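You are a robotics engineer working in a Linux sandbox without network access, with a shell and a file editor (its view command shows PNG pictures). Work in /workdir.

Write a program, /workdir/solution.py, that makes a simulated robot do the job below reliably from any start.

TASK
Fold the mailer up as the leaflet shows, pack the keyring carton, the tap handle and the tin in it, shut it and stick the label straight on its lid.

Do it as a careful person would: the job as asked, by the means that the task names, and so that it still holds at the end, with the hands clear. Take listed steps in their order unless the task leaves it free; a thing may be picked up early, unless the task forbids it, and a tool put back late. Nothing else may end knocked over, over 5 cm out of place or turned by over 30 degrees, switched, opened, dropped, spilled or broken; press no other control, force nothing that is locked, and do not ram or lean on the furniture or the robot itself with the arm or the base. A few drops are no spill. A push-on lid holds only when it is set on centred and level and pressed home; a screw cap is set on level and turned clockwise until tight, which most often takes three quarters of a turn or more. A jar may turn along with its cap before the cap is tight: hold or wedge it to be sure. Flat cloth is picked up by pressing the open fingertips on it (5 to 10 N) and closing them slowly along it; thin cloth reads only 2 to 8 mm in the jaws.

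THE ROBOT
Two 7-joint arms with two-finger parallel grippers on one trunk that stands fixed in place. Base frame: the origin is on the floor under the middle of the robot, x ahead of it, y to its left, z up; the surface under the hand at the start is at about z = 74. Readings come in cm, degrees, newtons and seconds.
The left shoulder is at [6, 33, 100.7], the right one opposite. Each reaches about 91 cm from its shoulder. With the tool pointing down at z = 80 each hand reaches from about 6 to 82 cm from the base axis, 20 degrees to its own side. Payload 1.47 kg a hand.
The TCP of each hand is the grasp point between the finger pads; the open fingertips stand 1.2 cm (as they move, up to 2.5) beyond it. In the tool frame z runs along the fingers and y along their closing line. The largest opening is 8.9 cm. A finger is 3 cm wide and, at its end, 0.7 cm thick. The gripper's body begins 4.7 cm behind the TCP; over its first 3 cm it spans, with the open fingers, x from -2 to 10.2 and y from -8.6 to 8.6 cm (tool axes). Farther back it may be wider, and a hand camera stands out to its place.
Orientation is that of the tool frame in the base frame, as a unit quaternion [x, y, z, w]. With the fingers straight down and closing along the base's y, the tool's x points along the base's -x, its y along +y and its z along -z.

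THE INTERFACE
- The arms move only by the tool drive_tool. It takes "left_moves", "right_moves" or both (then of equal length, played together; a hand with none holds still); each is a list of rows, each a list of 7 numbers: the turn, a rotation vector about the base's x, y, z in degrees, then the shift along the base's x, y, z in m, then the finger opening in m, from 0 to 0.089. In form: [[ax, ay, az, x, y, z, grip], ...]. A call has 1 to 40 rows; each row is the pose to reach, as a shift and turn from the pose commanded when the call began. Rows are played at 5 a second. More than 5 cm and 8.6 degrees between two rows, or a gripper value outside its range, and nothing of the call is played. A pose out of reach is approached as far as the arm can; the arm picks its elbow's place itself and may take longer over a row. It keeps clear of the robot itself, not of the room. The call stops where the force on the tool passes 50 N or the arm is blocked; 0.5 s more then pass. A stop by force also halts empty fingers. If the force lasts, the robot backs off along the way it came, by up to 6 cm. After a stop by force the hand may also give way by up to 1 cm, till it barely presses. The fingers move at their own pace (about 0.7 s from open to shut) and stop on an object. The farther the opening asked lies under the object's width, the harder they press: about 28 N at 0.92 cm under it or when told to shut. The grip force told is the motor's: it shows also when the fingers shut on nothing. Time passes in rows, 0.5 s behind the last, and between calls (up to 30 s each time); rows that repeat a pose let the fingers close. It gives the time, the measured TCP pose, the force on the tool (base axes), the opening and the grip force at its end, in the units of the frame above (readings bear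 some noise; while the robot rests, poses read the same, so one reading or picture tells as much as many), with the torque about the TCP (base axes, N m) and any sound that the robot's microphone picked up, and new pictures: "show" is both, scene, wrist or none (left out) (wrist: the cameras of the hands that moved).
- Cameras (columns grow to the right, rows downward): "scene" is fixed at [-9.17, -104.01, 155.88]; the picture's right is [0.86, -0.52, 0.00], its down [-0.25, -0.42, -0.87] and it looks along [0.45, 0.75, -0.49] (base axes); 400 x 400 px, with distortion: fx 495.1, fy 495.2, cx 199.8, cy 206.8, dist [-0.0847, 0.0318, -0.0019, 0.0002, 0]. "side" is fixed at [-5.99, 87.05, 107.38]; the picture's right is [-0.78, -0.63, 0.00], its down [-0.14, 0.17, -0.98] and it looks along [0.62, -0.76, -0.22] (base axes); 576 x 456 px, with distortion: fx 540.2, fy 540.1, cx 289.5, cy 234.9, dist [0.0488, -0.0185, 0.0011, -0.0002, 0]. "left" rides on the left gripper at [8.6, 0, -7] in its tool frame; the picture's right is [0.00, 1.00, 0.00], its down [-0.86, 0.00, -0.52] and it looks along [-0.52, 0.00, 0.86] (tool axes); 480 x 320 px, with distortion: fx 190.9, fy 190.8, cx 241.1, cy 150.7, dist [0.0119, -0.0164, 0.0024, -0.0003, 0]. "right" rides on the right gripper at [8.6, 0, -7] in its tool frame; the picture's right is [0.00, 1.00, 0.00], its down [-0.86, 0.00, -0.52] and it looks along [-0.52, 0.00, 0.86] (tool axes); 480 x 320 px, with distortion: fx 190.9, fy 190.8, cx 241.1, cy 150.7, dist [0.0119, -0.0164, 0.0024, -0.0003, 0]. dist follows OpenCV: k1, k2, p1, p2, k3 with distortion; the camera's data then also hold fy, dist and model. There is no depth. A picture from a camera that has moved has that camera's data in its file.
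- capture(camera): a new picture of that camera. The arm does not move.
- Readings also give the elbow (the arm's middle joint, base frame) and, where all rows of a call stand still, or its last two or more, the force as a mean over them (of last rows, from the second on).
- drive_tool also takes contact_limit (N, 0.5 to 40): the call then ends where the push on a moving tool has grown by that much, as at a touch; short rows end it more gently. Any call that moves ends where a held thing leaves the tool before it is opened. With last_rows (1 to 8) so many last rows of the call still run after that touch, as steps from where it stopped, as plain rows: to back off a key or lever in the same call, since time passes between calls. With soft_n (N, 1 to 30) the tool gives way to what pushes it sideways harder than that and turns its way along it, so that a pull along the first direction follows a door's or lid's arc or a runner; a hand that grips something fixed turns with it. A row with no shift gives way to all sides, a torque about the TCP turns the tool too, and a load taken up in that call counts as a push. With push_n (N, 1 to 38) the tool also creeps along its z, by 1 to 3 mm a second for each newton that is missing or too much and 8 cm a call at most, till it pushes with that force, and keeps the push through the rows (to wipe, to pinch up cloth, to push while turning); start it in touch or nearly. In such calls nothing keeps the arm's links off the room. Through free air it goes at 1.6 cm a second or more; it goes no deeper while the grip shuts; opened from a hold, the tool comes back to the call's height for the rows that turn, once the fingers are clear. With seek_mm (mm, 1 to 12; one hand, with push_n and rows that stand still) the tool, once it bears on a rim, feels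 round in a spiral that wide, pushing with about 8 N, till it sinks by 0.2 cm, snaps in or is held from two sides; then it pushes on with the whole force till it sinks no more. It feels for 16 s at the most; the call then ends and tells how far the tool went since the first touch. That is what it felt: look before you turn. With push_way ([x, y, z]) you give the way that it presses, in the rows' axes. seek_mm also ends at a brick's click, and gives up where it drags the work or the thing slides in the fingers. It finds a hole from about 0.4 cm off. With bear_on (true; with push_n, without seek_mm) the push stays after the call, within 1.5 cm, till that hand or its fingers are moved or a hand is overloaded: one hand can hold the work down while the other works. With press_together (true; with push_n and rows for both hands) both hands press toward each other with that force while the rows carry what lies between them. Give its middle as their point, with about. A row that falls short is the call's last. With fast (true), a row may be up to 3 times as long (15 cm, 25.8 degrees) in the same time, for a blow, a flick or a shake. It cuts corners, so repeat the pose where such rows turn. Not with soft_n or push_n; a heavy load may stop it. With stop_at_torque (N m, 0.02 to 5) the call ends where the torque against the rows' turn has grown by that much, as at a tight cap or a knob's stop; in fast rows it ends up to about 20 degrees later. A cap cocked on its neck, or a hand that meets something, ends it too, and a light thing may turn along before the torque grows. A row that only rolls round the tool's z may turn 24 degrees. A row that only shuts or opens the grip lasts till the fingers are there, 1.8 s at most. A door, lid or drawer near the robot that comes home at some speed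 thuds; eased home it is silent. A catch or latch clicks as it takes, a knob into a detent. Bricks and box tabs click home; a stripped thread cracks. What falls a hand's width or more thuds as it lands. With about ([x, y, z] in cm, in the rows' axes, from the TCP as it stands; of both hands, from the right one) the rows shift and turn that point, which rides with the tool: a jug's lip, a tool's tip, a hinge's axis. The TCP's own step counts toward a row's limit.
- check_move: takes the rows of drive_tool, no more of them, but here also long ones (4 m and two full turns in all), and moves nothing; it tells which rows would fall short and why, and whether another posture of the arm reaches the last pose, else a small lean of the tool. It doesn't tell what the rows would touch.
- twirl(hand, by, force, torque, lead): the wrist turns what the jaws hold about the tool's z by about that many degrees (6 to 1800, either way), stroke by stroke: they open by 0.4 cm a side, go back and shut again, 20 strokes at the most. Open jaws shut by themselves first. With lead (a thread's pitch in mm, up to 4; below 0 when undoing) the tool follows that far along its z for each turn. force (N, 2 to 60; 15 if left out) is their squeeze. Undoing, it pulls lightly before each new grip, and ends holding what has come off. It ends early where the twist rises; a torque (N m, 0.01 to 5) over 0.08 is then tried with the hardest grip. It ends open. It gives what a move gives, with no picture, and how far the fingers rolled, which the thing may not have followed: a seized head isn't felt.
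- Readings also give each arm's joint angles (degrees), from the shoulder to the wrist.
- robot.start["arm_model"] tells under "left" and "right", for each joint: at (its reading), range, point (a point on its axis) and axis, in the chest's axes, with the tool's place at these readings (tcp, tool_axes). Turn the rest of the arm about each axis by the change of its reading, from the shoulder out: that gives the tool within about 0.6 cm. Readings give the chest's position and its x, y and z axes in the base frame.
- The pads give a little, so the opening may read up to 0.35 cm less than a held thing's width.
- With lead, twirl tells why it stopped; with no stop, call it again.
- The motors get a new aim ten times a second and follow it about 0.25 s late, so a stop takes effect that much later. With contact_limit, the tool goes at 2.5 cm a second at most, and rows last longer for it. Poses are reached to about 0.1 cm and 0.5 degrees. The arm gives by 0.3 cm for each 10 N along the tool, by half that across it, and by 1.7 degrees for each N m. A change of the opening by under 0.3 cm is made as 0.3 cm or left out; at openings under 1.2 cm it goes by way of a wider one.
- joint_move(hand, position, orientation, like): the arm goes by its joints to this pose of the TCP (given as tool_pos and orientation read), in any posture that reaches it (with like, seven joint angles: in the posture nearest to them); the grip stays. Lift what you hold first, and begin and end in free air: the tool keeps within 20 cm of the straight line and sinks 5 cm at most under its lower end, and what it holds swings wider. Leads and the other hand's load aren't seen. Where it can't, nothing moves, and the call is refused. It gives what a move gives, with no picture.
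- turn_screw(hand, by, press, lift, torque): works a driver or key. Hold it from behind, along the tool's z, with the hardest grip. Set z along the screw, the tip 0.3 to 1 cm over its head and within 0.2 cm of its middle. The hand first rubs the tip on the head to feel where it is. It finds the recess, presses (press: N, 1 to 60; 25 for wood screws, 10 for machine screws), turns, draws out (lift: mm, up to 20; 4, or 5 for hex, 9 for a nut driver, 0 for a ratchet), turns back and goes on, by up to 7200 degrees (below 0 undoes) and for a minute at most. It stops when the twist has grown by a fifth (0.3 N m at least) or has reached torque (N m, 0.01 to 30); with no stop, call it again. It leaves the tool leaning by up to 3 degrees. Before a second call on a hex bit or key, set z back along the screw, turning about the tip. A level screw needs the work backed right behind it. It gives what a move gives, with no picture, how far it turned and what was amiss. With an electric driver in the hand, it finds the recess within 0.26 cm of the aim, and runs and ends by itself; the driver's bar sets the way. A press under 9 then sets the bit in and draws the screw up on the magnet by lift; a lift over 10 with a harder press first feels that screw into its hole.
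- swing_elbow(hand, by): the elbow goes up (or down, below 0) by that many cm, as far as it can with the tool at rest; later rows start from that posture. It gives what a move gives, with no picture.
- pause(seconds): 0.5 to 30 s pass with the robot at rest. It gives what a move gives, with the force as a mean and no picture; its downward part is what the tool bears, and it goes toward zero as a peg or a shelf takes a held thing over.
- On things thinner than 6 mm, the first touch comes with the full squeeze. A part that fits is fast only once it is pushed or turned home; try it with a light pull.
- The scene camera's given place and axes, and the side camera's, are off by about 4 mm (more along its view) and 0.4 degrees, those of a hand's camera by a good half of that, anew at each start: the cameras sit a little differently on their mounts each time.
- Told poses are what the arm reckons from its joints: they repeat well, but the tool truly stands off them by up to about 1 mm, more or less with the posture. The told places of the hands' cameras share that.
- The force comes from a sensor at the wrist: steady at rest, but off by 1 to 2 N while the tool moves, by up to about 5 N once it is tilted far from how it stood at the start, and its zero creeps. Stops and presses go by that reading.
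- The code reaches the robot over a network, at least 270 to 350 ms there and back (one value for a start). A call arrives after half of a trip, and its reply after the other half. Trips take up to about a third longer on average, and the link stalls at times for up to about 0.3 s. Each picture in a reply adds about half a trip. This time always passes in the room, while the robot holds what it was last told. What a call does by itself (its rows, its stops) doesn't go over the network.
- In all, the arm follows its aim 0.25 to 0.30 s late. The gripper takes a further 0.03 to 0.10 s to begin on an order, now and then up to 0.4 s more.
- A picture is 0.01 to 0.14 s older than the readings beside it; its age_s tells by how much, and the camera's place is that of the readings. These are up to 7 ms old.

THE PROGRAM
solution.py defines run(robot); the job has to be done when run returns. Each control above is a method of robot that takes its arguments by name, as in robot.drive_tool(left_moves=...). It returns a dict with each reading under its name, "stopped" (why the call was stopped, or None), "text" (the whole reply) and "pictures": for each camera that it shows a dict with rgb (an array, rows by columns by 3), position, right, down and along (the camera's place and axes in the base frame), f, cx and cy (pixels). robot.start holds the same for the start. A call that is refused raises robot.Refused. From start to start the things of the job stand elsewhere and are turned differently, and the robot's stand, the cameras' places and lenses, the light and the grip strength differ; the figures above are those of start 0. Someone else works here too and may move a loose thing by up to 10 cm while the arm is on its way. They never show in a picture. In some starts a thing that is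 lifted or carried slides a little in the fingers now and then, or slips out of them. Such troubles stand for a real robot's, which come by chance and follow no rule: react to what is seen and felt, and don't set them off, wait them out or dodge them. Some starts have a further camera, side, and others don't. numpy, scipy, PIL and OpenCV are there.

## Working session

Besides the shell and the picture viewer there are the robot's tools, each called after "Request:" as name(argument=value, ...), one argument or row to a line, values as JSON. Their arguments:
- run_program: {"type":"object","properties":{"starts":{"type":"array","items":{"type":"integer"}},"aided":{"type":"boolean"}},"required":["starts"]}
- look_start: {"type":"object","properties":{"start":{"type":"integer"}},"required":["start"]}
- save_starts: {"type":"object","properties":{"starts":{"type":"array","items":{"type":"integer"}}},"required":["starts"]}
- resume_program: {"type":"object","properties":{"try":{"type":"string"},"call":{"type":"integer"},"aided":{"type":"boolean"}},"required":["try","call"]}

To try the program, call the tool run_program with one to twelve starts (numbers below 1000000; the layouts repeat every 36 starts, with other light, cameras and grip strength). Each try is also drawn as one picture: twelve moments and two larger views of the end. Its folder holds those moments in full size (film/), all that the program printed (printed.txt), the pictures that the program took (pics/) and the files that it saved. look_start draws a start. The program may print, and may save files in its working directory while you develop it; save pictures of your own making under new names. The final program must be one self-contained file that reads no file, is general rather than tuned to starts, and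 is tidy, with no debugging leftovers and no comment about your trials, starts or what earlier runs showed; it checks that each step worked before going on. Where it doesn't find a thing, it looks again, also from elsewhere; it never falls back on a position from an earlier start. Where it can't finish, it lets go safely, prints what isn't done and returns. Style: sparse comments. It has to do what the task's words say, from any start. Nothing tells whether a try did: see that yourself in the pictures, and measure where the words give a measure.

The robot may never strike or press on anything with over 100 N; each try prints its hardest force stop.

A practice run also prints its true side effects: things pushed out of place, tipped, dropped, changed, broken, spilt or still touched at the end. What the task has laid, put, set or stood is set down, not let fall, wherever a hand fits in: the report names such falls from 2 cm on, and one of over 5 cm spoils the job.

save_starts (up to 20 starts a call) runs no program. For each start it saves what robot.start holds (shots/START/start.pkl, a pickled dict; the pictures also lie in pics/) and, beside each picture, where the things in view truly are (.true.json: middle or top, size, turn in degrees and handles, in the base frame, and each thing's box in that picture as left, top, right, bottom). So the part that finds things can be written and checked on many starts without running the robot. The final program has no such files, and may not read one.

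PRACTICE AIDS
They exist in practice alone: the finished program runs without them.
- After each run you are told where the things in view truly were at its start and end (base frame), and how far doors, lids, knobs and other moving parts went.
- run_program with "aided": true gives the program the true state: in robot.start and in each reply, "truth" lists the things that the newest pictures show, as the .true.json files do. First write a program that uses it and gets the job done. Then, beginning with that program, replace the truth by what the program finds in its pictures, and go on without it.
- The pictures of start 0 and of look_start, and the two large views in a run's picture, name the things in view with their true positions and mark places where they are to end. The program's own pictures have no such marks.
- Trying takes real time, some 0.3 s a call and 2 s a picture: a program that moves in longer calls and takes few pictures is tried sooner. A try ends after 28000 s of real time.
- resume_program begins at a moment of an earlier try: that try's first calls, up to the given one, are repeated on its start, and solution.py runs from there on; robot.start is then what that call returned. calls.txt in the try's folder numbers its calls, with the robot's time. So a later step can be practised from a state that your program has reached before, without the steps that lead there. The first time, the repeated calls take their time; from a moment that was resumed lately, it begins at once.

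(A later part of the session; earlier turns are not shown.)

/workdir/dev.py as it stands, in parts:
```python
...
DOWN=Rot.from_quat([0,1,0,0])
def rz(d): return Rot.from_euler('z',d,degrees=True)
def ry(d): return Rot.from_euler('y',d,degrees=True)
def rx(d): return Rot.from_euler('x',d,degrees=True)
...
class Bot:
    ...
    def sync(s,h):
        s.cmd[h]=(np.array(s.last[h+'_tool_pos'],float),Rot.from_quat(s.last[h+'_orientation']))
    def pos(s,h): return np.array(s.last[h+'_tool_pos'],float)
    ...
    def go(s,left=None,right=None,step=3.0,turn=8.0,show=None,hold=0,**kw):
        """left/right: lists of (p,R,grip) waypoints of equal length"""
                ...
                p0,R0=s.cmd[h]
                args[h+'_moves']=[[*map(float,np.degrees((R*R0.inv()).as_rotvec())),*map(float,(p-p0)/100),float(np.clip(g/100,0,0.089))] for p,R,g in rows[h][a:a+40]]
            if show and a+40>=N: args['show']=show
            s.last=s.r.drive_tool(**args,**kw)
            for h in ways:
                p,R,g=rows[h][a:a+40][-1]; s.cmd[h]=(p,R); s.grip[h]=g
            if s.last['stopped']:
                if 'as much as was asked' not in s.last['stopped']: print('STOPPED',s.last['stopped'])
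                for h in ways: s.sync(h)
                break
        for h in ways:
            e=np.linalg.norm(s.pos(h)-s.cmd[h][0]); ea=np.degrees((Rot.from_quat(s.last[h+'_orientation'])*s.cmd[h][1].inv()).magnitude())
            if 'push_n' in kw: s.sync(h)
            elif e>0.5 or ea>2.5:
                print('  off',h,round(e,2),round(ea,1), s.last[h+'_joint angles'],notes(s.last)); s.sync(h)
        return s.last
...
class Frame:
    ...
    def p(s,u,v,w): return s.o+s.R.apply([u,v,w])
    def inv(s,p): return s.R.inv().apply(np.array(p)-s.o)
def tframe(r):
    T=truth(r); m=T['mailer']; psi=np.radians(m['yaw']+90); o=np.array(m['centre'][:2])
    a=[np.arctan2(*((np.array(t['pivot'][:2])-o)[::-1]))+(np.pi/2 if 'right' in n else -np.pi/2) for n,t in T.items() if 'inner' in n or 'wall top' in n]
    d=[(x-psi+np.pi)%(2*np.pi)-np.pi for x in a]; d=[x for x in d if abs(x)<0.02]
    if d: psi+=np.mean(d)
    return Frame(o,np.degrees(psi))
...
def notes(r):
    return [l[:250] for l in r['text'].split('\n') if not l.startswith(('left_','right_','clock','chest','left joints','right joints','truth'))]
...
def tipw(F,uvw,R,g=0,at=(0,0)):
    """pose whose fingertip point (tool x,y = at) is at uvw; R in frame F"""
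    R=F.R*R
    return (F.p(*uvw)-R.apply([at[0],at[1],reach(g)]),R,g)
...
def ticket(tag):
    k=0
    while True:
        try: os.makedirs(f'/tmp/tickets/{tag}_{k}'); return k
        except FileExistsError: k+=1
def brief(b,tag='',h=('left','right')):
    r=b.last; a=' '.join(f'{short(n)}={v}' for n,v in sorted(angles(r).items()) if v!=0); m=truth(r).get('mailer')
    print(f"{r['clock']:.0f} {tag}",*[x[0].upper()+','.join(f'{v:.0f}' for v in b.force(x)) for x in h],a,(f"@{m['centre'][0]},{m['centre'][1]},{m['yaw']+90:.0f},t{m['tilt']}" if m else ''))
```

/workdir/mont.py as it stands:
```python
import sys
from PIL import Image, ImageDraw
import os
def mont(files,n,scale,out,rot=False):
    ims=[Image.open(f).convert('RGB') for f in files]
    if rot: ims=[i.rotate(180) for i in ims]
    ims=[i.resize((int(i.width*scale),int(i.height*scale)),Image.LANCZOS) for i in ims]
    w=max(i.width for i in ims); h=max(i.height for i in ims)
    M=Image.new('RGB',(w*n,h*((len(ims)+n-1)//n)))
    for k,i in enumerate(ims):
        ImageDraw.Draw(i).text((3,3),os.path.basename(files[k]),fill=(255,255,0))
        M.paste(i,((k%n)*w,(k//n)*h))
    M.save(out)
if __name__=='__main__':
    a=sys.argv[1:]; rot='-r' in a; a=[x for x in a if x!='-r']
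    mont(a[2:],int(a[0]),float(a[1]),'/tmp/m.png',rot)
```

Request:
run_program(
  starts=[0,36,72,25,61,97],
  aided=true,
)

```text
start 0: the program ran to its end; ended at 24 s after 11 calls; force stops 0; side effects: so label is still touched; picture: runs/014_start0/film.png
truly, at the start (base frame, cm): mailer middle [41.9, -0.4, 74.1], turned -100.0 degrees; keyring carton middle [64.9, 17.5, 74.8], turned 1.0 degrees; mailer inside top [42.3, -0.4, 74.3], turned -100.0 degrees; tap handle middle [52.5, 32.3, 74.9], turned 118.0 degrees; tin middle [35.6, 27.1, 74.9], turned 21.0 degrees; label middle [54.5, -34.6, 81.6], turned -61.0 degrees; mailer right outer wall middle [39.7, -12.9, 74.1], turned to -0.0 degrees (shut 90.0, open 0.0); mailer left inner wall middle [45.3, 19.5, 74.1], turned to -0.0 degrees (shut 90.0, open 0.0); mailer right front ear middle [31.7, -10.0, 74.1], turned to -0.0 degrees (shut 90.0, open 0.0); mailer right wall top middle [39.0, -16.6, 74.1], turned to -0.0 degrees (shut 90.0, open 0.0); mailer right inner wall middle [38.4, -20.2, 74.1], turned to -0.0 degrees (shut 90.0, open 0.0); mailer left wall top middle [44.7, 15.9, 74.1], turned to -0.0 degrees (shut 90.0, open 0.0); mailer right back ear middle [48.2, -12.9, 74.1], turned to 0.0 degrees (shut 90.0, open 0.0); mailer front wall middle [33.5, 1.1, 74.1], turned to 0.0 degrees (shut 90.0, open 0.0); mailer back wall middle [50.3, -1.8, 74.1], turned to -0.0 degrees (shut 90.0, open 0.0); mailer left outer wall middle [44.1, 12.2, 74.1], turned to -0.0 degrees (shut 90.0, open 0.0)
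truly, at the end (base frame, cm): mailer middle [41.9, -0.4, 74.1], turned -100.0 degrees; keyring carton middle [64.9, 17.5, 74.8], turned 1.0 degrees; mailer inside top [42.3, -0.4, 74.3], turned -100.0 degrees; tap handle middle [52.5, 32.3, 74.9], turned 118.0 degrees; tin middle [35.6, 27.1, 74.9], turned 21.0 degrees; label middle [50.0, -37.2, 82.8], turned -61.0 degrees; label feeder middle [55.0, -34.4, 78.4], turned -61.0 degrees; mailer right inner wall middle [38.4, -20.2, 74.1], turned to -0.0 degrees (shut 90.0, open 0.0); mailer right wall top middle [39.0, -16.6, 74.1], turned to -0.0 degrees (shut 90.0, open 0.0); mailer back wall middle [50.3, -1.8, 74.1], turned to -0.0 degrees (shut 90.0, open 0.0); mailer right back ear middle [48.2, -12.9, 74.1], turned to 0.0 degrees (shut 90.0, open 0.0); mailer front wall middle [33.5, 1.1, 74.1], turned to 0.0 degrees (shut 90.0, open 0.0); mailer left back ear middle [52.1, 9.3, 74.1], turned to 0.0 degrees (shut 90.0, open 0.0); mailer right outer wall middle [39.7, -12.9, 74.1], turned to -0.0 degrees (shut 90.0, open 0.0); mailer right lid wing middle [56.7, -13.8, 74.1], turned to 0.0 degrees (shut 90.0, open 0.0); mailer left outer wall middle [44.1, 12.2, 74.1], turned to -0.0 degrees (shut 90.0, open 0.0)
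truly, parts that move: mailer right outer wall turns from 90 (shut) to 0 (open) degrees: -0 at the start, -0 to -0 on the way, -0 at the end; mailer left inner wall turns from 90 (shut) to 0 (open) degrees: -0 at the start, -0 to -0 on the way, -0 at the end; mailer right front ear turns from 90 (shut) to 0 (open) degrees: -0 at the start, -0 to -0 on the way, -0 at the end; mailer right wall top turns from 90 (shut) to 0 (open) degrees: -0 at the start, -0 to -0 on the way, -0 at the end; mailer right inner wall turns from 90 (shut) to 0 (open) degrees: -0 at the start, -0 to -0 on the way, -0 at the end; mailer left wall top turns from 90 (shut) to 0 (open) degrees: -0 at the start, -0 to -0 on the way, -0 at the end; mailer right back ear turns from 90 (shut) to 0 (open) degrees: 0 at the start, 0 to 0 on the way, 0 at the end; mailer front wall turns from 90 (shut) to 0 (open) degrees: 0 at the start, 0 to 0 on the way, 0 at the end
label 0
10 at [0.3, 0.1, 0.2] 1.96 ([54.5, -34.6, 81.6], -61.0, 0, [81.5, 81.6]) []
12 shut [0.5, 0.1, 0.3] 0.08 ([54.5, -34.6, 81.6], -61.0, 0, [81.5, 81.6]) []
14 pull 0.15 [1.9, 1.8, 0.4] 0.08 ([54.5, -34.6, 81.6], -61.0, 0, [81.5, 81.6]) []
15 pull 0.3 [5.9, 3.7, 0.3] 0.08 ([54.5, -34.6, 81.6], -61.0, 0, [81.5, 81.6]) []
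  off right 0.52 0.2 [11.1, 36.6, -38.4, 150.7, 131.0, 105.3, 103.5] []
16 pull 0.5 [8.1, 4.2, 0.2] 0.08 ([54.5, -34.6, 81.6], -61.0, 0, [81.5, 81.6]) []
18 pull 0.8 [10.1, 5.4, 0.4] 0.08 ([53.8, -35.0, 81.6], -61.0, 0, [81.5, 81.6]) []
19 pull 1.5 [10.5, 5.1, 0.3] 0.08 ([53.3, -35.4, 81.6], -61.0, 0, [81.5, 81.6]) []
21 pull 3 [9.7, 5.3, 0.4] 0.08 ([51.9, -36.1, 81.6], -61.0, 0, [81.5, 81.6]) []
  off right 0.62 1.2 [10.0, 33.1, -47.1, 155.8, 120.3, 107.2, 102.1] []
24 away [4.5, 2.4, -12.8] 0.08 ([50.0, -37.2, 82.8], -61.0, 6, [82.5, 83.1]) []
real 3394 3429

start 36: the program ran to its end; ended at 24 s after 11 calls; force stops 0; side effects: so label is still touched; picture: runs/014_start36/film.png
truly, at the start (base frame, cm): mailer middle [41.9, -0.4, 74.1], turned -100.0 degrees; keyring carton middle [64.9, 17.5, 74.8], turned 1.0 degrees; mailer inside top [42.3, -0.4, 74.3], turned -100.0 degrees; tap handle middle [52.5, 32.3, 74.9], turned 118.0 degrees; tin middle [35.6, 27.1, 74.9], turned 21.0 degrees; label middle [54.5, -34.6, 81.6], turned -61.0 degrees; mailer left inner wall middle [45.3, 19.5, 74.1], turned to -0.0 degrees (shut 90.0, open 0.0); mailer left wall top middle [44.7, 15.9, 74.1], turned to -0.0 degrees (shut 90.0, open 0.0); mailer left outer wall middle [44.1, 12.2, 74.1], turned to -0.0 degrees (shut 90.0, open 0.0); mailer right outer wall middle [39.7, -12.9, 74.1], turned to -0.0 degrees (shut 90.0, open 0.0); mailer right wall top middle [39.0, -16.6, 74.1], turned to -0.0 degrees (shut 90.0, open 0.0); mailer right front ear middle [31.7, -10.0, 74.1], turned to -0.0 degrees (shut 90.0, open 0.0); mailer right inner wall middle [38.4, -20.2, 74.1], turned to -0.0 degrees (shut 90.0, open 0.0); mailer left front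 ear middle [35.5, 12.2, 74.1], turned to -0.0 degrees (shut 90.0, open 0.0); mailer right back ear middle [48.2, -12.9, 74.1], turned to 0.0 degrees (shut 90.0, open 0.0); mailer left back ear middle [52.1, 9.3, 74.1], turned to 0.0 degrees (shut 90.0, open 0.0)
truly, at the end (base frame, cm): mailer middle [41.9, -0.4, 74.1], turned -100.0 degrees; keyring carton middle [64.9, 17.5, 74.8], turned 1.0 degrees; mailer inside top [42.3, -0.4, 74.3], turned -100.0 degrees; tap handle middle [52.5, 32.3, 74.9], turned 118.0 degrees; tin middle [35.6, 27.1, 74.9], turned 21.0 degrees; label middle [52.3, -38.2, 85.0], turned -60.0 degrees; label feeder middle [59.7, -32.0, 77.7], turned -59.0 degrees; mailer right inner wall middle [38.4, -20.2, 74.1], turned to -0.0 degrees (shut 90.0, open 0.0); mailer right wall top middle [39.0, -16.6, 74.1], turned to -0.0 degrees (shut 90.0, open 0.0); mailer back wall middle [50.3, -1.8, 74.1], turned to -0.0 degrees (shut 90.0, open 0.0); mailer right back ear middle [48.2, -12.9, 74.1], turned to 0.0 degrees (shut 90.0, open 0.0); mailer right lid wing middle [56.7, -13.8, 74.1], turned to 0.0 degrees (shut 90.0, open 0.0); mailer right outer wall middle [39.7, -12.9, 74.1], turned to -0.0 degrees (shut 90.0, open 0.0); mailer front wall middle [33.5, 1.1, 74.1], turned to 0.0 degrees (shut 90.0, open 0.0); mailer left back ear middle [52.1, 9.3, 74.1], turned to 0.0 degrees (shut 90.0, open 0.0); mailer left outer wall middle [44.1, 12.2, 74.1], turned to -0.0 degrees (shut 90.0, open 0.0)
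truly, parts that move: mailer left inner wall turns from 90 (shut) to 0 (open) degrees: -0 at the start, -0 to -0 on the way, -0 at the end; mailer left wall top turns from 90 (shut) to 0 (open) degrees: -0 at the start, -0 to -0 on the way, -0 at the end; mailer left outer wall turns from 90 (shut) to 0 (open) degrees: -0 at the start, -0 to -0 on the way, -0 at the end; mailer right outer wall turns from 90 (shut) to 0 (open) degrees: -0 at the start, -0 to -0 on the way, -0 at the end; mailer right wall top turns from 90 (shut) to 0 (open) degrees: -0 at the start, -0 to -0 on the way, -0 at the end; mailer right front ear turns from 90 (shut) to 0 (open) degrees: -0 at the start, -0 to -0 on the way, -0 at the end; mailer right inner wall turns from 90 (shut) to 0 (open) degrees: -0 at the start, -0 to -0 on the way, -0 at the end; mailer left front ear turns from 90 (shut) to 0 (open) degrees: -0 at the start, -0 to -0 on the way, -0 at the end
label 1
10 at [0.2, -0.5, -0.2] 2.0 ([54.5, -34.6, 81.6], -61.0, 0, [81.5, 81.6]) []
12 shut [0.9, 0.3, -0.1] 0.07 ([54.5, -34.6, 81.6], -61.0, 0, [81.5, 81.6]) []
13 lift 0.15 [-0.2, 1.8, -4.0] 0.07 ([54.5, -34.6, 81.6], -61.0, 0, [81.5, 81.6]) []
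14 lift 0.3 [0.8, 2.5, -4.6] 0.07 ([54.6, -34.6, 81.7], -61.0, 1, [81.6, 81.8]) []
16 lift 0.6 [2.9, 2.1, -10.7] 0.05 ([54.7, -34.6, 81.9], -61.0, 2, [81.8, 82.0]) []
18 lift 1 [5.4, 3.2, -12.9] 0.07 ([54.9, -34.6, 82.2], -61.0, 3, [82.0, 82.4]) []
19 lift 1.5 [0.6, 0.0, -0.3] 0.05 ([54.8, -34.8, 82.6], -61.0, 9, [82.0, 83.2]) []
21 lift 2.5 [0.2, -0.4, -0.3] 0.05 ([55.0, -35.3, 83.5], -60.0, 9, [82.9, 84.1]) []
24 away [0.7, 0.0, -0.4] 0.05 ([52.3, -38.2, 85.0], -61.0, 9, [84.4, 85.6]) []
real 3395 3426

start 72: the program crashed; ended at 3 s after 2 calls; force stops 0; side effects: none; picture: runs/014_start72/film.png
truly, at the start (base frame, cm): mailer middle [41.9, -0.4, 74.1], turned -100.0 degrees; keyring carton middle [64.9, 17.5, 74.8], turned 1.0 degrees; mailer inside top [42.3, -0.4, 74.3], turned -100.0 degrees; tap handle middle [52.5, 32.3, 74.9], turned 118.0 degrees; tin middle [35.6, 27.1, 74.9], turned 21.0 degrees; label middle [54.5, -34.6, 81.6], turned -61.0 degrees; mailer right back ear middle [48.2, -12.9, 74.1], turned to 0.0 degrees (shut 90.0, open 0.0); mailer right outer wall middle [39.7, -12.9, 74.1], turned to -0.0 degrees (shut 90.0, open 0.0); mailer back wall middle [50.3, -1.8, 74.1], turned to -0.0 degrees (shut 90.0, open 0.0); mailer left inner wall middle [45.3, 19.5, 74.1], turned to -0.0 degrees (shut 90.0, open 0.0); mailer right wall top middle [39.0, -16.6, 74.1], turned to -0.0 degrees (shut 90.0, open 0.0); mailer right lid wing middle [56.7, -13.8, 74.1], turned to 0.0 degrees (shut 90.0, open 0.0); mailer left wall top middle [44.7, 15.9, 74.1], turned to -0.0 degrees (shut 90.0, open 0.0); mailer lid middle [58.6, -3.3, 74.1], turned to -0.0 degrees (shut 90.0, open 0.0); mailer right inner wall middle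 [38.4, -20.2, 74.1], turned to -0.0 degrees (shut 90.0, open 0.0); mailer right front ear middle [31.7, -10.0, 74.1], turned to -0.0 degrees (shut 90.0, open 0.0)
truly, at the end (base frame, cm): mailer middle [41.9, -0.4, 74.1], turned -100.0 degrees; keyring carton middle [64.9, 17.5, 74.8], turned 1.0 degrees; mailer inside top [42.3, -0.4, 74.3], turned -100.0 degrees; tap handle middle [52.5, 32.3, 74.9], turned 118.0 degrees; tin middle [35.6, 27.1, 74.9], turned 21.0 degrees; label middle [54.5, -34.6, 81.6], turned -61.0 degrees; mailer back wall middle [50.3, -1.8, 74.1], turned to -0.0 degrees (shut 90.0, open 0.0); mailer right back ear middle [48.2, -12.9, 74.1], turned to 0.0 degrees (shut 90.0, open 0.0); mailer left back ear middle [52.1, 9.3, 74.1], turned to 0.0 degrees (shut 90.0, open 0.0); mailer right outer wall middle [39.7, -12.9, 74.1], turned to -0.0 degrees (shut 90.0, open 0.0); mailer left outer wall middle [44.1, 12.2, 74.1], turned to -0.0 degrees (shut 90.0, open 0.0); mailer right wall top middle [39.0, -16.6, 74.1], turned to -0.0 degrees (shut 90.0, open 0.0); mailer right lid wing middle [56.7, -13.8, 74.1], turned to 0.0 degrees (shut 90.0, open 0.0); mailer front wall middle [33.5, 1.1, 74.1], turned to 0.0 degrees (shut 90.0, open 0.0); mailer left wall top middle [44.7, 15.9, 74.1], turned to -0.0 degrees (shut 90.0, open 0.0); mailer lid middle [58.6, -3.3, 74.1], turned to -0.0 degrees (shut 90.0, open 0.0)
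truly, parts that move: mailer right back ear turns from 90 (shut) to 0 (open) degrees: 0 at the start, 0 to 0 on the way, 0 at the end; mailer right outer wall turns from 90 (shut) to 0 (open) degrees: -0 at the start, -0 to -0 on the way, -0 at the end; mailer back wall turns from 90 (shut) to 0 (open) degrees: -0 at the start, -0 to -0 on the way, -0 at the end; mailer left inner wall turns from 90 (shut) to 0 (open) degrees: -0 at the start, -0 to -0 on the way, -0 at the end; mailer right wall top turns from 90 (shut) to 0 (open) degrees: -0 at the start, -0 to -0 on the way, -0 at the end; mailer right lid wing turns from 90 (shut) to 0 (open) degrees: 0 at the start, 0 to 0 on the way, 0 at the end; mailer left wall top turns from 90 (shut) to 0 (open) degrees: -0 at the start, -0 to -0 on the way, -0 at the end; mailer lid turns from 90 (shut) to 0 (open) degrees: -0 at the start, -0 to -0 on the way, -0 at the end
label 2
  off left 2.63 4.4 [62.5, 4.2, -27.2, 108.1, 5.5, 66.1, -144.7] []
  off right 2.7 4.0 [24.7, -3.9, 2.7, 115.3, 3.5, 67.3, -151.8] []
Traceback (most recent call last):
  File "solution.py", line 57, in run
    if F.o[0]<45: k=ticket('l1'); print('label',k); label(b,k)
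                                                    ~~~~~^^^^^
  File "solution.py", line 12, in label
    b.last=b.r.joint_move(hand='right',position=(p+[0,0,4]).tolist(),orientation=Rw.as_quat().tolist()); b.sync('right')
           ~~~~~~~~~~~~~~^^^^^^^^^^^^^^^^^^^^^^^^^^^^^^^^^^^^^^^^^^^^^^^^^^^^^^^^^^^^^^^^^^^^^^^^^^^^^^
Refused: it found no way there; nothing moved

start 25: the program ran to its end; ended at 35 s after 14 calls; force stops 0; side effects: so box is still touched; picture: runs/014_start25/film.png
truly, at the start (base frame, cm): mailer middle [54.2, -6.9, 74.1], turned -83.0 degrees; keyring carton middle [58.1, 32.5, 74.8], turned 125.0 degrees; mailer inside top [54.6, -6.8, 74.3], turned -83.0 degrees; tap handle middle [36.6, 16.6, 74.9], turned 168.0 degrees; tin middle [63.0, 15.9, 74.9], turned -27.0 degrees; label middle [43.0, -44.5, 81.6], turned -59.0 degrees; mailer right front ear middle [47.3, -19.1, 74.1], turned to -0.0 degrees (shut 90.0, open 0.0); mailer front wall middle [45.7, -7.9, 74.1], turned to 0.0 degrees (shut 90.0, open 0.0); mailer left inner wall middle [51.6, 13.1, 74.1], turned to -0.0 degrees (shut 90.0, open 0.0); mailer right outer wall middle [55.8, -19.5, 74.1], turned to -0.0 degrees (shut 90.0, open 0.0); mailer left wall top middle [52.1, 9.5, 74.1], turned to -0.0 degrees (shut 90.0, open 0.0); mailer right wall top middle [56.2, -23.2, 74.1], turned to -0.0 degrees (shut 90.0, open 0.0); mailer left front ear middle [44.4, 3.3, 74.1], turned to -0.0 degrees (shut 90.0, open 0.0); mailer left outer wall middle [52.6, 5.8, 74.1], turned to -0.0 degrees (shut 90.0, open 0.0); mailer right inner wall middle [56.7, -26.8, 74.1], turned to -0.0 degrees (shut 90.0, open 0.0); label feeder middle [48.3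, -41.3, 77.7], turned -59.0 degrees
truly, at the end (base frame, cm): mailer middle [55.7, -8.0, 74.1], turned -81.0 degrees; keyring carton middle [58.1, 32.5, 74.8], turned 125.0 degrees; mailer inside top [56.1, -7.9, 74.3], turned -81.0 degrees; tap handle middle [36.6, 16.6, 74.9], turned 168.0 degrees; tin middle [63.0, 15.9, 74.9], turned -27.0 degrees; label middle [43.0, -44.5, 81.6], turned -59.0 degrees; mailer right wall top middle [58.3, -24.3, 74.1], turned to -0.0 degrees (shut 90.0, open 0.0); mailer right inner wall middle [58.9, -27.9, 74.1], turned to 0.0 degrees (shut 90.0, open 0.0); mailer back wall middle [64.1, -6.6, 74.1], turned to 0.0 degrees (shut 90.0, open 0.0); mailer front wall middle [47.3, -9.4, 74.2], turned to 0.5 degrees (shut 90.0, open 0.0); mailer right outer wall middle [57.7, -20.6, 74.1], turned to 0.0 degrees (shut 90.0, open 0.0); mailer right back ear middle [65.8, -17.8, 74.2], turned to 0.1 degrees (shut 90.0, open 0.0); mailer right front ear middle [49.2, -20.5, 74.2], turned to 0.0 degrees (shut 90.0, open 0.0); mailer left outer wall middle [53.6, 4.6, 74.2], turned to 0.0 degrees (shut 90.0, open 0.0); mailer left back ear middle [62.1, 4.5, 74.2], turned to 0.1 degrees (shut 90.0, open 0.0); mailer left front ear middle [45.5, 1.8, 74.2], turned to 0.0 degrees (shut 90.0, open 0.0)
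truly, parts that move: mailer right front ear turns from 90 (shut) to 0 (open) degrees: -0 at the start, -0 to -0 on the way, 0 at the end; mailer front wall turns from 90 (shut) to 0 (open) degrees: 0 at the start, 0 to 0.5 on the way, 0.5 at the end; mailer left inner wall turns from 90 (shut) to 0 (open) degrees: -0 at the start, -0 to -0 on the way, -0 at the end; mailer right outer wall turns from 90 (shut) to 0 (open) degrees: -0 at the start, -0 to 0.1 on the way, 0 at the end; mailer left wall top turns from 90 (shut) to 0 (open) degrees: -0 at the start, -0 to -0 on the way, -0 at the end; mailer right wall top turns from 90 (shut) to 0 (open) degrees: -0 at the start, -0 to -0 on the way, -0 at the end; mailer left front ear turns from 90 (shut) to 0 (open) degrees: -0 at the start, -0 to -0 on the way, 0 at the end; mailer left outer wall turns from 90 (shut) to 0 (open) degrees: -0 at the start, -0 to 0.2 on the way, 0 at the end
lift 2
  off left 1.01 0.5 [47.6, 59.7, -21.8, 62.7, 28.0, 71.1, 29.9] []
8 held L-2,1,13 R0,-0,-0  @54.4,-7.0,7,t0
15 edge L0,1,2 R-3,-1,4  @55.0,-6.8,8,t0
17 lifted L-0,0,2 R0,-0,-0  @55.5,-6.8,9,t0
18 let go L-1,-0,2 R0,-1,-0  @55.5,-6.8,9,t0
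24 held L1,2,5 R0,0,-0  @55.7,-7.9,9,t0
31 edge L0,0,3 R1,-1,2  @55.7,-8.0,9,t0
33 lifted L0,0,3 R0,1,1  @55.7,-8.0,9,t0
34 let go L0,0,3 R0,1,1  @55.7,-8.0,9,t0
real 3417 3462

start 61: the program ran to its end; ended at 34 s after 14 calls; force stops 0; side effects: so box is still touched; picture: runs/014_start61/film.png
truly, at the start (base frame, cm): mailer middle [54.2, -6.9, 74.1], turned -83.0 degrees; keyring carton middle [58.1, 32.5, 74.8], turned 125.0 degrees; mailer inside top [54.6, -6.8, 74.3], turned -83.0 degrees; tap handle middle [36.6, 16.6, 74.9], turned 168.0 degrees; tin middle [63.0, 15.9, 74.9], turned -27.0 degrees; label middle [43.0, -44.5, 81.6], turned -59.0 degrees; mailer left inner wall middle [51.6, 13.1, 74.1], turned to -0.0 degrees (shut 90.0, open 0.0); mailer left wall top middle [52.1, 9.5, 74.1], turned to -0.0 degrees (shut 90.0, open 0.0); mailer left front ear middle [44.4, 3.3, 74.1], turned to -0.0 degrees (shut 90.0, open 0.0); mailer left outer wall middle [52.6, 5.8, 74.1], turned to -0.0 degrees (shut 90.0, open 0.0); mailer right front ear middle [47.3, -19.1, 74.1], turned to -0.0 degrees (shut 90.0, open 0.0); mailer front wall middle [45.7, -7.9, 74.1], turned to 0.0 degrees (shut 90.0, open 0.0); mailer right outer wall middle [55.8, -19.5, 74.1], turned to -0.0 degrees (shut 90.0, open 0.0); mailer right wall top middle [56.2, -23.2, 74.1], turned to -0.0 degrees (shut 90.0, open 0.0); mailer left back ear middle [61.1, 5.4, 74.1], turned to 0.0 degrees (shut 90.0, open 0.0); mailer right inner wall middle [56.7, -26.8, 74.1], turned to -0.0 degrees (shut 90.0, open 0.0)
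truly, at the end (base frame, cm): mailer middle [56.4, -7.8, 74.1], turned -81.0 degrees; keyring carton middle [58.1, 32.5, 74.8], turned 125.0 degrees; mailer inside top [56.8, -7.8, 74.3], turned -81.0 degrees; tap handle middle [36.6, 16.6, 74.9], turned 168.0 degrees; tin middle [63.0, 15.9, 74.9], turned -27.0 degrees; label middle [43.0, -44.5, 81.6], turned -59.0 degrees; mailer right inner wall middle [59.6, -27.7, 74.2], turned to 0.0 degrees (shut 90.0, open 0.0); mailer back wall middle [64.8, -6.5, 74.1], turned to 0.0 degrees (shut 90.0, open 0.0); mailer front wall middle [47.9, -9.2, 74.2], turned to 0.3 degrees (shut 90.0, open 0.0); mailer right outer wall middle [58.4, -20.4, 74.1], turned to 0.0 degrees (shut 90.0, open 0.0); mailer right wall top middle [59.0, -24.1, 74.2], turned to -0.0 degrees (shut 90.0, open 0.0); mailer right back ear middle [66.4, -17.6, 74.2], turned to 0.0 degrees (shut 90.0, open 0.0); mailer right front ear middle [49.9, -20.3, 74.2], turned to 0.0 degrees (shut 90.0, open 0.0); mailer left outer wall middle [54.3, 4.8, 74.2], turned to 0.0 degrees (shut 90.0, open 0.0); mailer left back ear middle [62.9, 4.6, 74.2], turned to 0.0 degrees (shut 90.0, open 0.0); mailer left front ear middle [46.3, 2.0, 74.2], turned to 0.0 degrees (shut 90.0, open 0.0)
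truly, parts that move: mailer left inner wall turns from 90 (shut) to 0 (open) degrees: -0 at the start, -0 to -0 on the way, -0 at the end; mailer left wall top turns from 90 (shut) to 0 (open) degrees: -0 at the start, -0 to -0 on the way, -0 at the end; mailer left front ear turns from 90 (shut) to 0 (open) degrees: -0 at the start, -0 to -0 on the way, 0 at the end; mailer left outer wall turns from 90 (shut) to 0 (open) degrees: -0 at the start, -0 to 0.1 on the way, 0 at the end; mailer right front ear turns from 90 (shut) to 0 (open) degrees: -0 at the start, -0 to -0 on the way, 0 at the end; mailer front wall turns from 90 (shut) to 0 (open) degrees: 0 at the start, 0 to 0.3 on the way, 0.3 at the end; mailer right outer wall turns from 90 (shut) to 0 (open) degrees: -0 at the start, -0 to 0.1 on the way, 0 at the end; mailer right wall top turns from 90 (shut) to 0 (open) degrees: -0 at the start, -0 to -0 on the way, -0 at the end
lift 1
  off left 0.99 0.6 [50.7, 58.2, -24.9, 66.5, 30.7, 70.1, 28.8] []
8 held L-5,4,16 R0,-0,-0  @54.3,-7.0,7,t0
14 edge L1,0,2 R-5,-2,6  @55.0,-6.8,8,t0
16 lifted L0,0,2 R-0,0,0  @56.1,-6.7,9,t0
18 let go L-1,-0,2 R0,-0,0  @56.1,-6.7,9,t0
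24 held L0,1,3 R0,0,0  @56.4,-7.8,9,t0
30 edge L-0,0,3 R-1,-1,2  @56.4,-7.8,9,t0
33 lifted L0,-0,2 R-1,-0,0  @56.4,-7.8,9,t0
34 let go L0,-0,3 R-0,0,0  @56.4,-7.8,9,t0
real 3394 3442

start 97: the program ran to its end; ended at 32 s after 14 calls; force stops 0; side effects: so box is still touched; picture: runs/014_start97/film.png
truly, at the start (base frame, cm): mailer middle [54.2, -6.9, 74.1], turned -83.0 degrees; keyring carton middle [58.1, 32.5, 74.8], turned 125.0 degrees; mailer inside top [54.6, -6.8, 74.3], turned -83.0 degrees; tap handle middle [36.6, 16.6, 74.9], turned 168.0 degrees; tin middle [63.0, 15.9, 74.9], turned -27.0 degrees; label middle [43.0, -44.5, 81.6], turned -59.0 degrees; mailer left inner wall middle [51.6, 13.1, 74.1], turned to -0.0 degrees (shut 90.0, open 0.0); mailer left wall top middle [52.1, 9.5, 74.1], turned to -0.0 degrees (shut 90.0, open 0.0); mailer left front ear middle [44.4, 3.3, 74.1], turned to -0.0 degrees (shut 90.0, open 0.0); mailer left outer wall middle [52.6, 5.8, 74.1], turned to -0.0 degrees (shut 90.0, open 0.0); mailer right front ear middle [47.3, -19.1, 74.1], turned to -0.0 degrees (shut 90.0, open 0.0); mailer left back ear middle [61.1, 5.4, 74.1], turned to 0.0 degrees (shut 90.0, open 0.0); mailer front wall middle [45.7, -7.9, 74.1], turned to 0.0 degrees (shut 90.0, open 0.0); mailer right outer wall middle [55.8, -19.5, 74.1], turned to -0.0 degrees (shut 90.0, open 0.0); mailer right wall top middle [56.2, -23.2, 74.1], turned to -0.0 degrees (shut 90.0, open 0.0); mailer right inner wall middle [56.7, -26.8, 74.1], turned to -0.0 degrees (shut 90.0, open 0.0)
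truly, at the end (base frame, cm): mailer middle [56.0, -7.8, 74.1], turned -80.0 degrees; keyring carton middle [58.1, 32.5, 74.8], turned 125.0 degrees; mailer inside top [56.4, -7.8, 74.3], turned -80.0 degrees; tap handle middle [36.6, 16.6, 74.9], turned 168.0 degrees; tin middle [63.0, 15.9, 74.9], turned -27.0 degrees; label middle [43.0, -44.5, 81.6], turned -59.0 degrees; mailer right inner wall middle [59.4, -27.7, 74.1], turned to 0.0 degrees (shut 90.0, open 0.0); mailer back wall middle [64.5, -6.4, 74.1], turned to -0.0 degrees (shut 90.0, open 0.0); mailer front wall middle [47.6, -9.3, 74.2], turned to 0.5 degrees (shut 90.0, open 0.0); mailer right outer wall middle [58.2, -20.4, 74.1], turned to 0.0 degrees (shut 90.0, open 0.0); mailer right wall top middle [58.8, -24.1, 74.2], turned to -0.0 degrees (shut 90.0, open 0.0); mailer right back ear middle [66.2, -17.6, 74.2], turned to 0.0 degrees (shut 90.0, open 0.0); mailer right front ear middle [49.6, -20.3, 74.2], turned to 0.0 degrees (shut 90.0, open 0.0); mailer left outer wall middle [53.9, 4.7, 74.1], turned to 0.0 degrees (shut 90.0, open 0.0); mailer left back ear middle [62.4, 4.7, 74.2], turned to 0.1 degrees (shut 90.0, open 0.0); mailer left front ear middle [45.9, 1.9, 74.2], turned to 0.0 degrees (shut 90.0, open 0.0)
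truly, parts that move: mailer left inner wall turns from 90 (shut) to 0 (open) degrees: -0 at the start, -0 to -0 on the way, -0 at the end; mailer left wall top turns from 90 (shut) to 0 (open) degrees: -0 at the start, -0 to -0 on the way, -0 at the end; mailer left front ear turns from 90 (shut) to 0 (open) degrees: -0 at the start, -0 to -0 on the way, 0 at the end; mailer left outer wall turns from 90 (shut) to 0 (open) degrees: -0 at the start, -0 to 0.1 on the way, 0 at the end; mailer right front ear turns from 90 (shut) to 0 (open) degrees: -0 at the start, -0 to -0 on the way, 0 at the end; mailer left back ear turns from 90 (shut) to 0 (open) degrees: 0 at the start, 0 to 0.1 on the way, 0.1 at the end; mailer front wall turns from 90 (shut) to 0 (open) degrees: 0 at the start, 0 to 0.5 on the way, 0.5 at the end; mailer right outer wall turns from 90 (shut) to 0 (open) degrees: -0 at the start, -0 to -0 on the way, 0 at the end
lift 0
  off left 1.01 0.7 [40.2, 55.3, -6.9, 67.6, 14.6, 66.3, 36.1] []
8 held L-3,3,15 R-0,-0,0  @54.4,-7.0,7,t0
14 edge L1,0,2 R-3,-2,2  @55.3,-6.8,8,t0
16 lifted L0,0,2 R-0,0,0  @55.8,-6.7,9,t0
17 let go L0,0,2 R0,0,0  @55.8,-6.7,9,t0
23 held L-0,2,4 R0,-0,0  @56.0,-7.8,10,t0
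29 edge L-1,0,3 R0,-1,0  @56.0,-7.8,10,t0
30 lifted L-1,0,3 R-0,-0,-0  @56.0,-7.8,10,t0
32 let go L-1,0,3 R-0,-0,0  @56.0,-7.8,10,t0
real 3393 3437
```

```bash
cd /workdir
ls runs/014_start36/pics; python3 mont.py -r 2 1.5 runs/014_start36/pics/0{04,08,11,12}_right.png 2>&1 | tail -1
```

```text
000_left.json
000_left.png
000_right.json
000_right.png
000_scene.json
000_scene.png
000_side.json
000_side.png
004_right.json
004_right.png
009_right.json
009_right.png
013_right.json
013_right.png
014_right.json
014_right.png
FileNotFoundError: [Errno 2] No such file or directory: 'runs/014_start36/pics/008_right.png'
```

```bash
cd /workdir; python3 mont.py -r 2 1.3 runs/014_start36/pics/0{04,09,13,14}_right.png 2>&1 | tail -1
```

```text
(no output)
```

View /tmp/m.png

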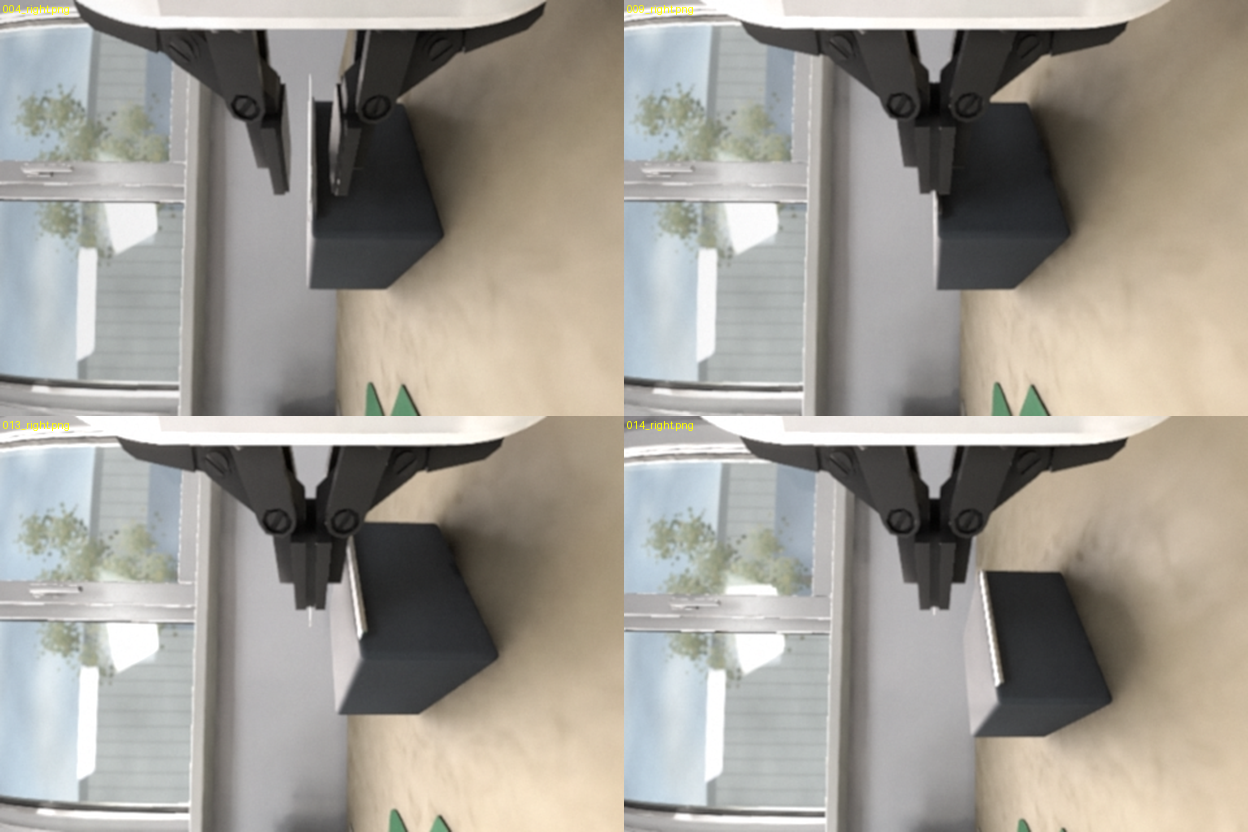

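```bash
cd /workdir; ls runs/014_start36/film; python3 - <<'E'
from PIL import Image
import glob
fs=sorted(glob.glob('/workdir/runs/014_start36/film/*'))
M=Image.new('RGB',(1500,500))
for k,f in enumerate([fs[6],fs[8],fs[-1]]):
    im=Image.open(f); print(im.size)
    w=im.size[0]/400
    M.paste(im.crop([int(x*w) for x in (220,230,340,350)]).resize((500,500),Image.LANCZOS),(k*500,0))
M.save('/tmp/m.png')
E
```

```text
00_0s.png
01_0s.png
02_8s.png
03_8s.png
04_8s.png
05_13s.png
06_13s.png
07_19s.png
08_19s.png
09_19s.png
10_24s.png
11_24s.png
(640, 400)
(640, 400)
(640, 400)
```

View /tmp/m.png

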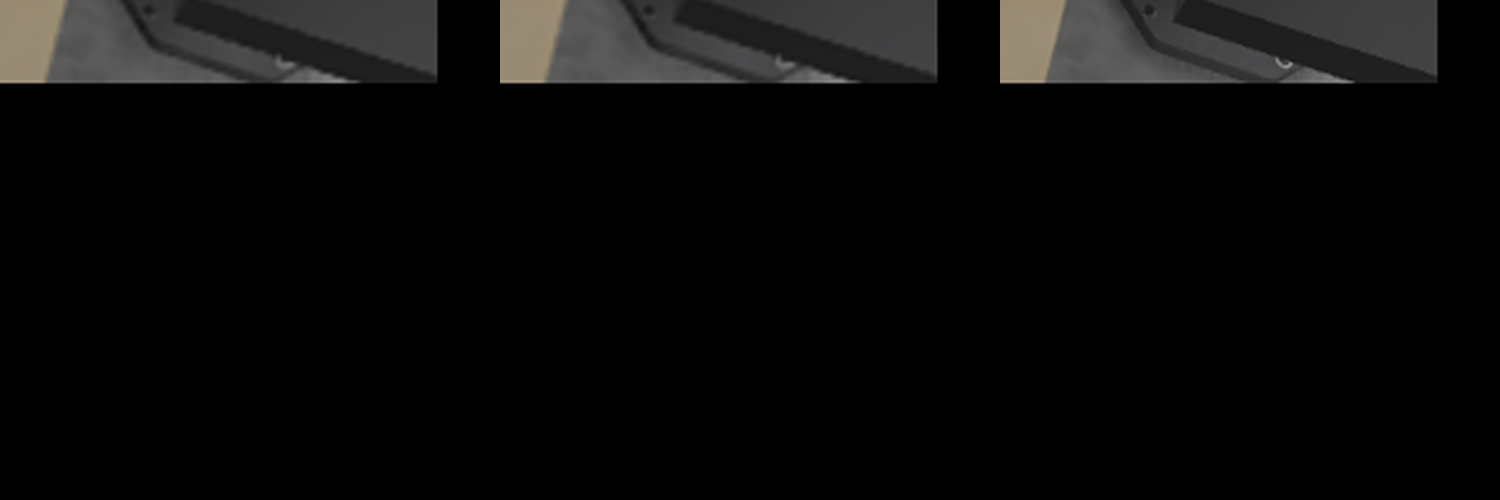

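View /workdir/runs/014_start36/film/11_24s.png

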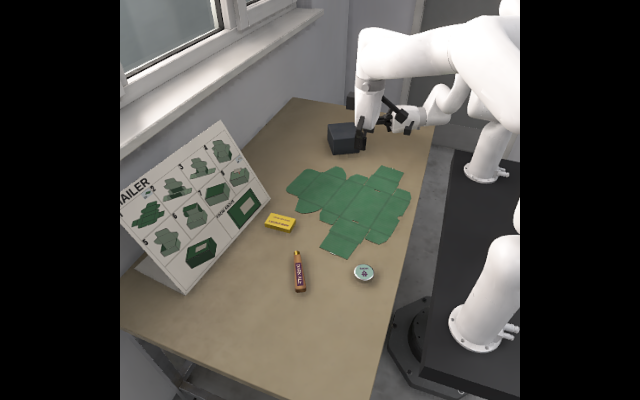

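```bash
cd /workdir; python3 - <<'E'
s=open('dev.py').read()
s=s.replace("""                for h in ways: s.sync(h)
                break""","""                for h in ('left','right'): s.sync(h)
                return s.last""")
s=s.replace("""            elif e>0.5 or ea>2.5:
                print('  off',h,round(e,2),round(ea,1), s.last[h+'_joint angles'],notes(s.last)); s.sync(h)""","""            elif 'out of reach' in s.last['text']:
                print('  short',h,round(e,2),round(ea,1), s.last[h+'_joint angles'],notes(s.last)); s.sync(h)""")
open('dev.py','w').write(s)
E
cat > solution.py <<'E'
import sys; sys.path.insert(0,'/workdir')
from dev import *
def hold(b,h,F,uv,R,d,g=8.9):
    at=(0,0)
    z=min(F.R.apply(R.apply([x,y,0]))[2] for x in (-1.5,1.5) for y in (-g/2-.3,g/2+.3))
    b.go(**{h:[tipw(F,(*uv,0.8-z),R,g),tipw(F,(*uv,0.27-d-z),R,g)]},hold=1)
def lift(b,F,edge,out,R,g,at,L,amax,N,n,dz):
    edge=np.array(edge,float); out=np.array(out,float); p=edge+out*0.7
    b.go(right=[tipw(F,(*p[:2],0.6),R,g,at),(None,None,None),tipw(F,(*p[:2],dz),R,g,at)])
    p0=b.cmd['right'][0]; way=F.R.apply(-out)
    b.go(right=(p0,None,None),hold=6,push_n=N,push_way=way.tolist()); brief(b,'edge'); print(F.inv(b.pos('right')).round(2),notes(b.last))
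    p0=b.pos('right')
    rows=[(p0+way*L*(1-np.cos(a))+[0,0,L*np.sin(a)],None,None) for a in np.radians(np.linspace(0,amax,n+1)[1:])]
    b.go(right=rows,step=5,push_n=N,push_way=way.tolist(),show='wrist'); brief(b,'lifted')
    b.go(right=(b.pos('right')-way*(1.5+L*(1-np.cos(np.radians(amax)))),None,None),hold=1); brief(b,'let go')
    b.sync('right')
def lifts(b,F,k):
    RL=rz(180)*DOWN
    b.go(left=[(None,rz(90)*DOWN,None),tipw(F,(2.5,0,8),ry(12)*RL,8.9)],right=[tipw(F,(-15,-20,20),DOWN),tipw(F,(-15,-3,8),DOWN)])
    hold(b,'left',F,(2.5 if k>=2 else 1.5,0),ry(12)*RL,0.7); brief(b,'held')
    if k==0: lift(b,F,(-12,-3,0),(-1,0,0),DOWN,0,(-1.5,0),6.85,35,9,4,-0.05)
    if k==1: lift(b,F,(-12,-3,0),(-1,0,0),DOWN,0,(-1.5,0),6.85,35,9,10,-0.05)
    if k==2: lift(b,F,(-12,-3,0),(-1,0,0),ry(-10)*rz(-90)*DOWN,6,(0,-3),6.85,35,9,4,-0.15)
    F=tframe(b.last); RL=rx(-15)*rz(90)*DOWN
    b.go(left=[(b.pos('left')+[0,0,3],None,None),tipw(F,(0,-3,6),RL,6)],right=[(b.pos('right')+[0,0,8],None,None),tipw(F,(0,-28,10),rz(-90)*DOWN)])
    hold(b,'left',F,(0,-3),RL,0.7,6); brief(b,'held')
    if k==0: lift(b,F,(2.6,-23.4,0),(0,-1,0),rz(-90)*DOWN,0,(1.5,0),14,25,8,4,-0.05)
    if k==1: lift(b,F,(2.6,-23.4,0),(0,-1,0),rz(-90)*DOWN,0,(1.5,0),14,25,8,10,-0.05)
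    if k==2: lift(b,F,(2.6,-23.4,0),(0,-1,0),rx(10)*DOWN,6,(0,-3),14,25,8,4,-0.15)
def run(robot):
    b=Bot(robot); F=tframe(robot.start)
    k=ticket('f2'); print('lift',k); lifts(b,F,k)
E
```

```text
(no output)
```

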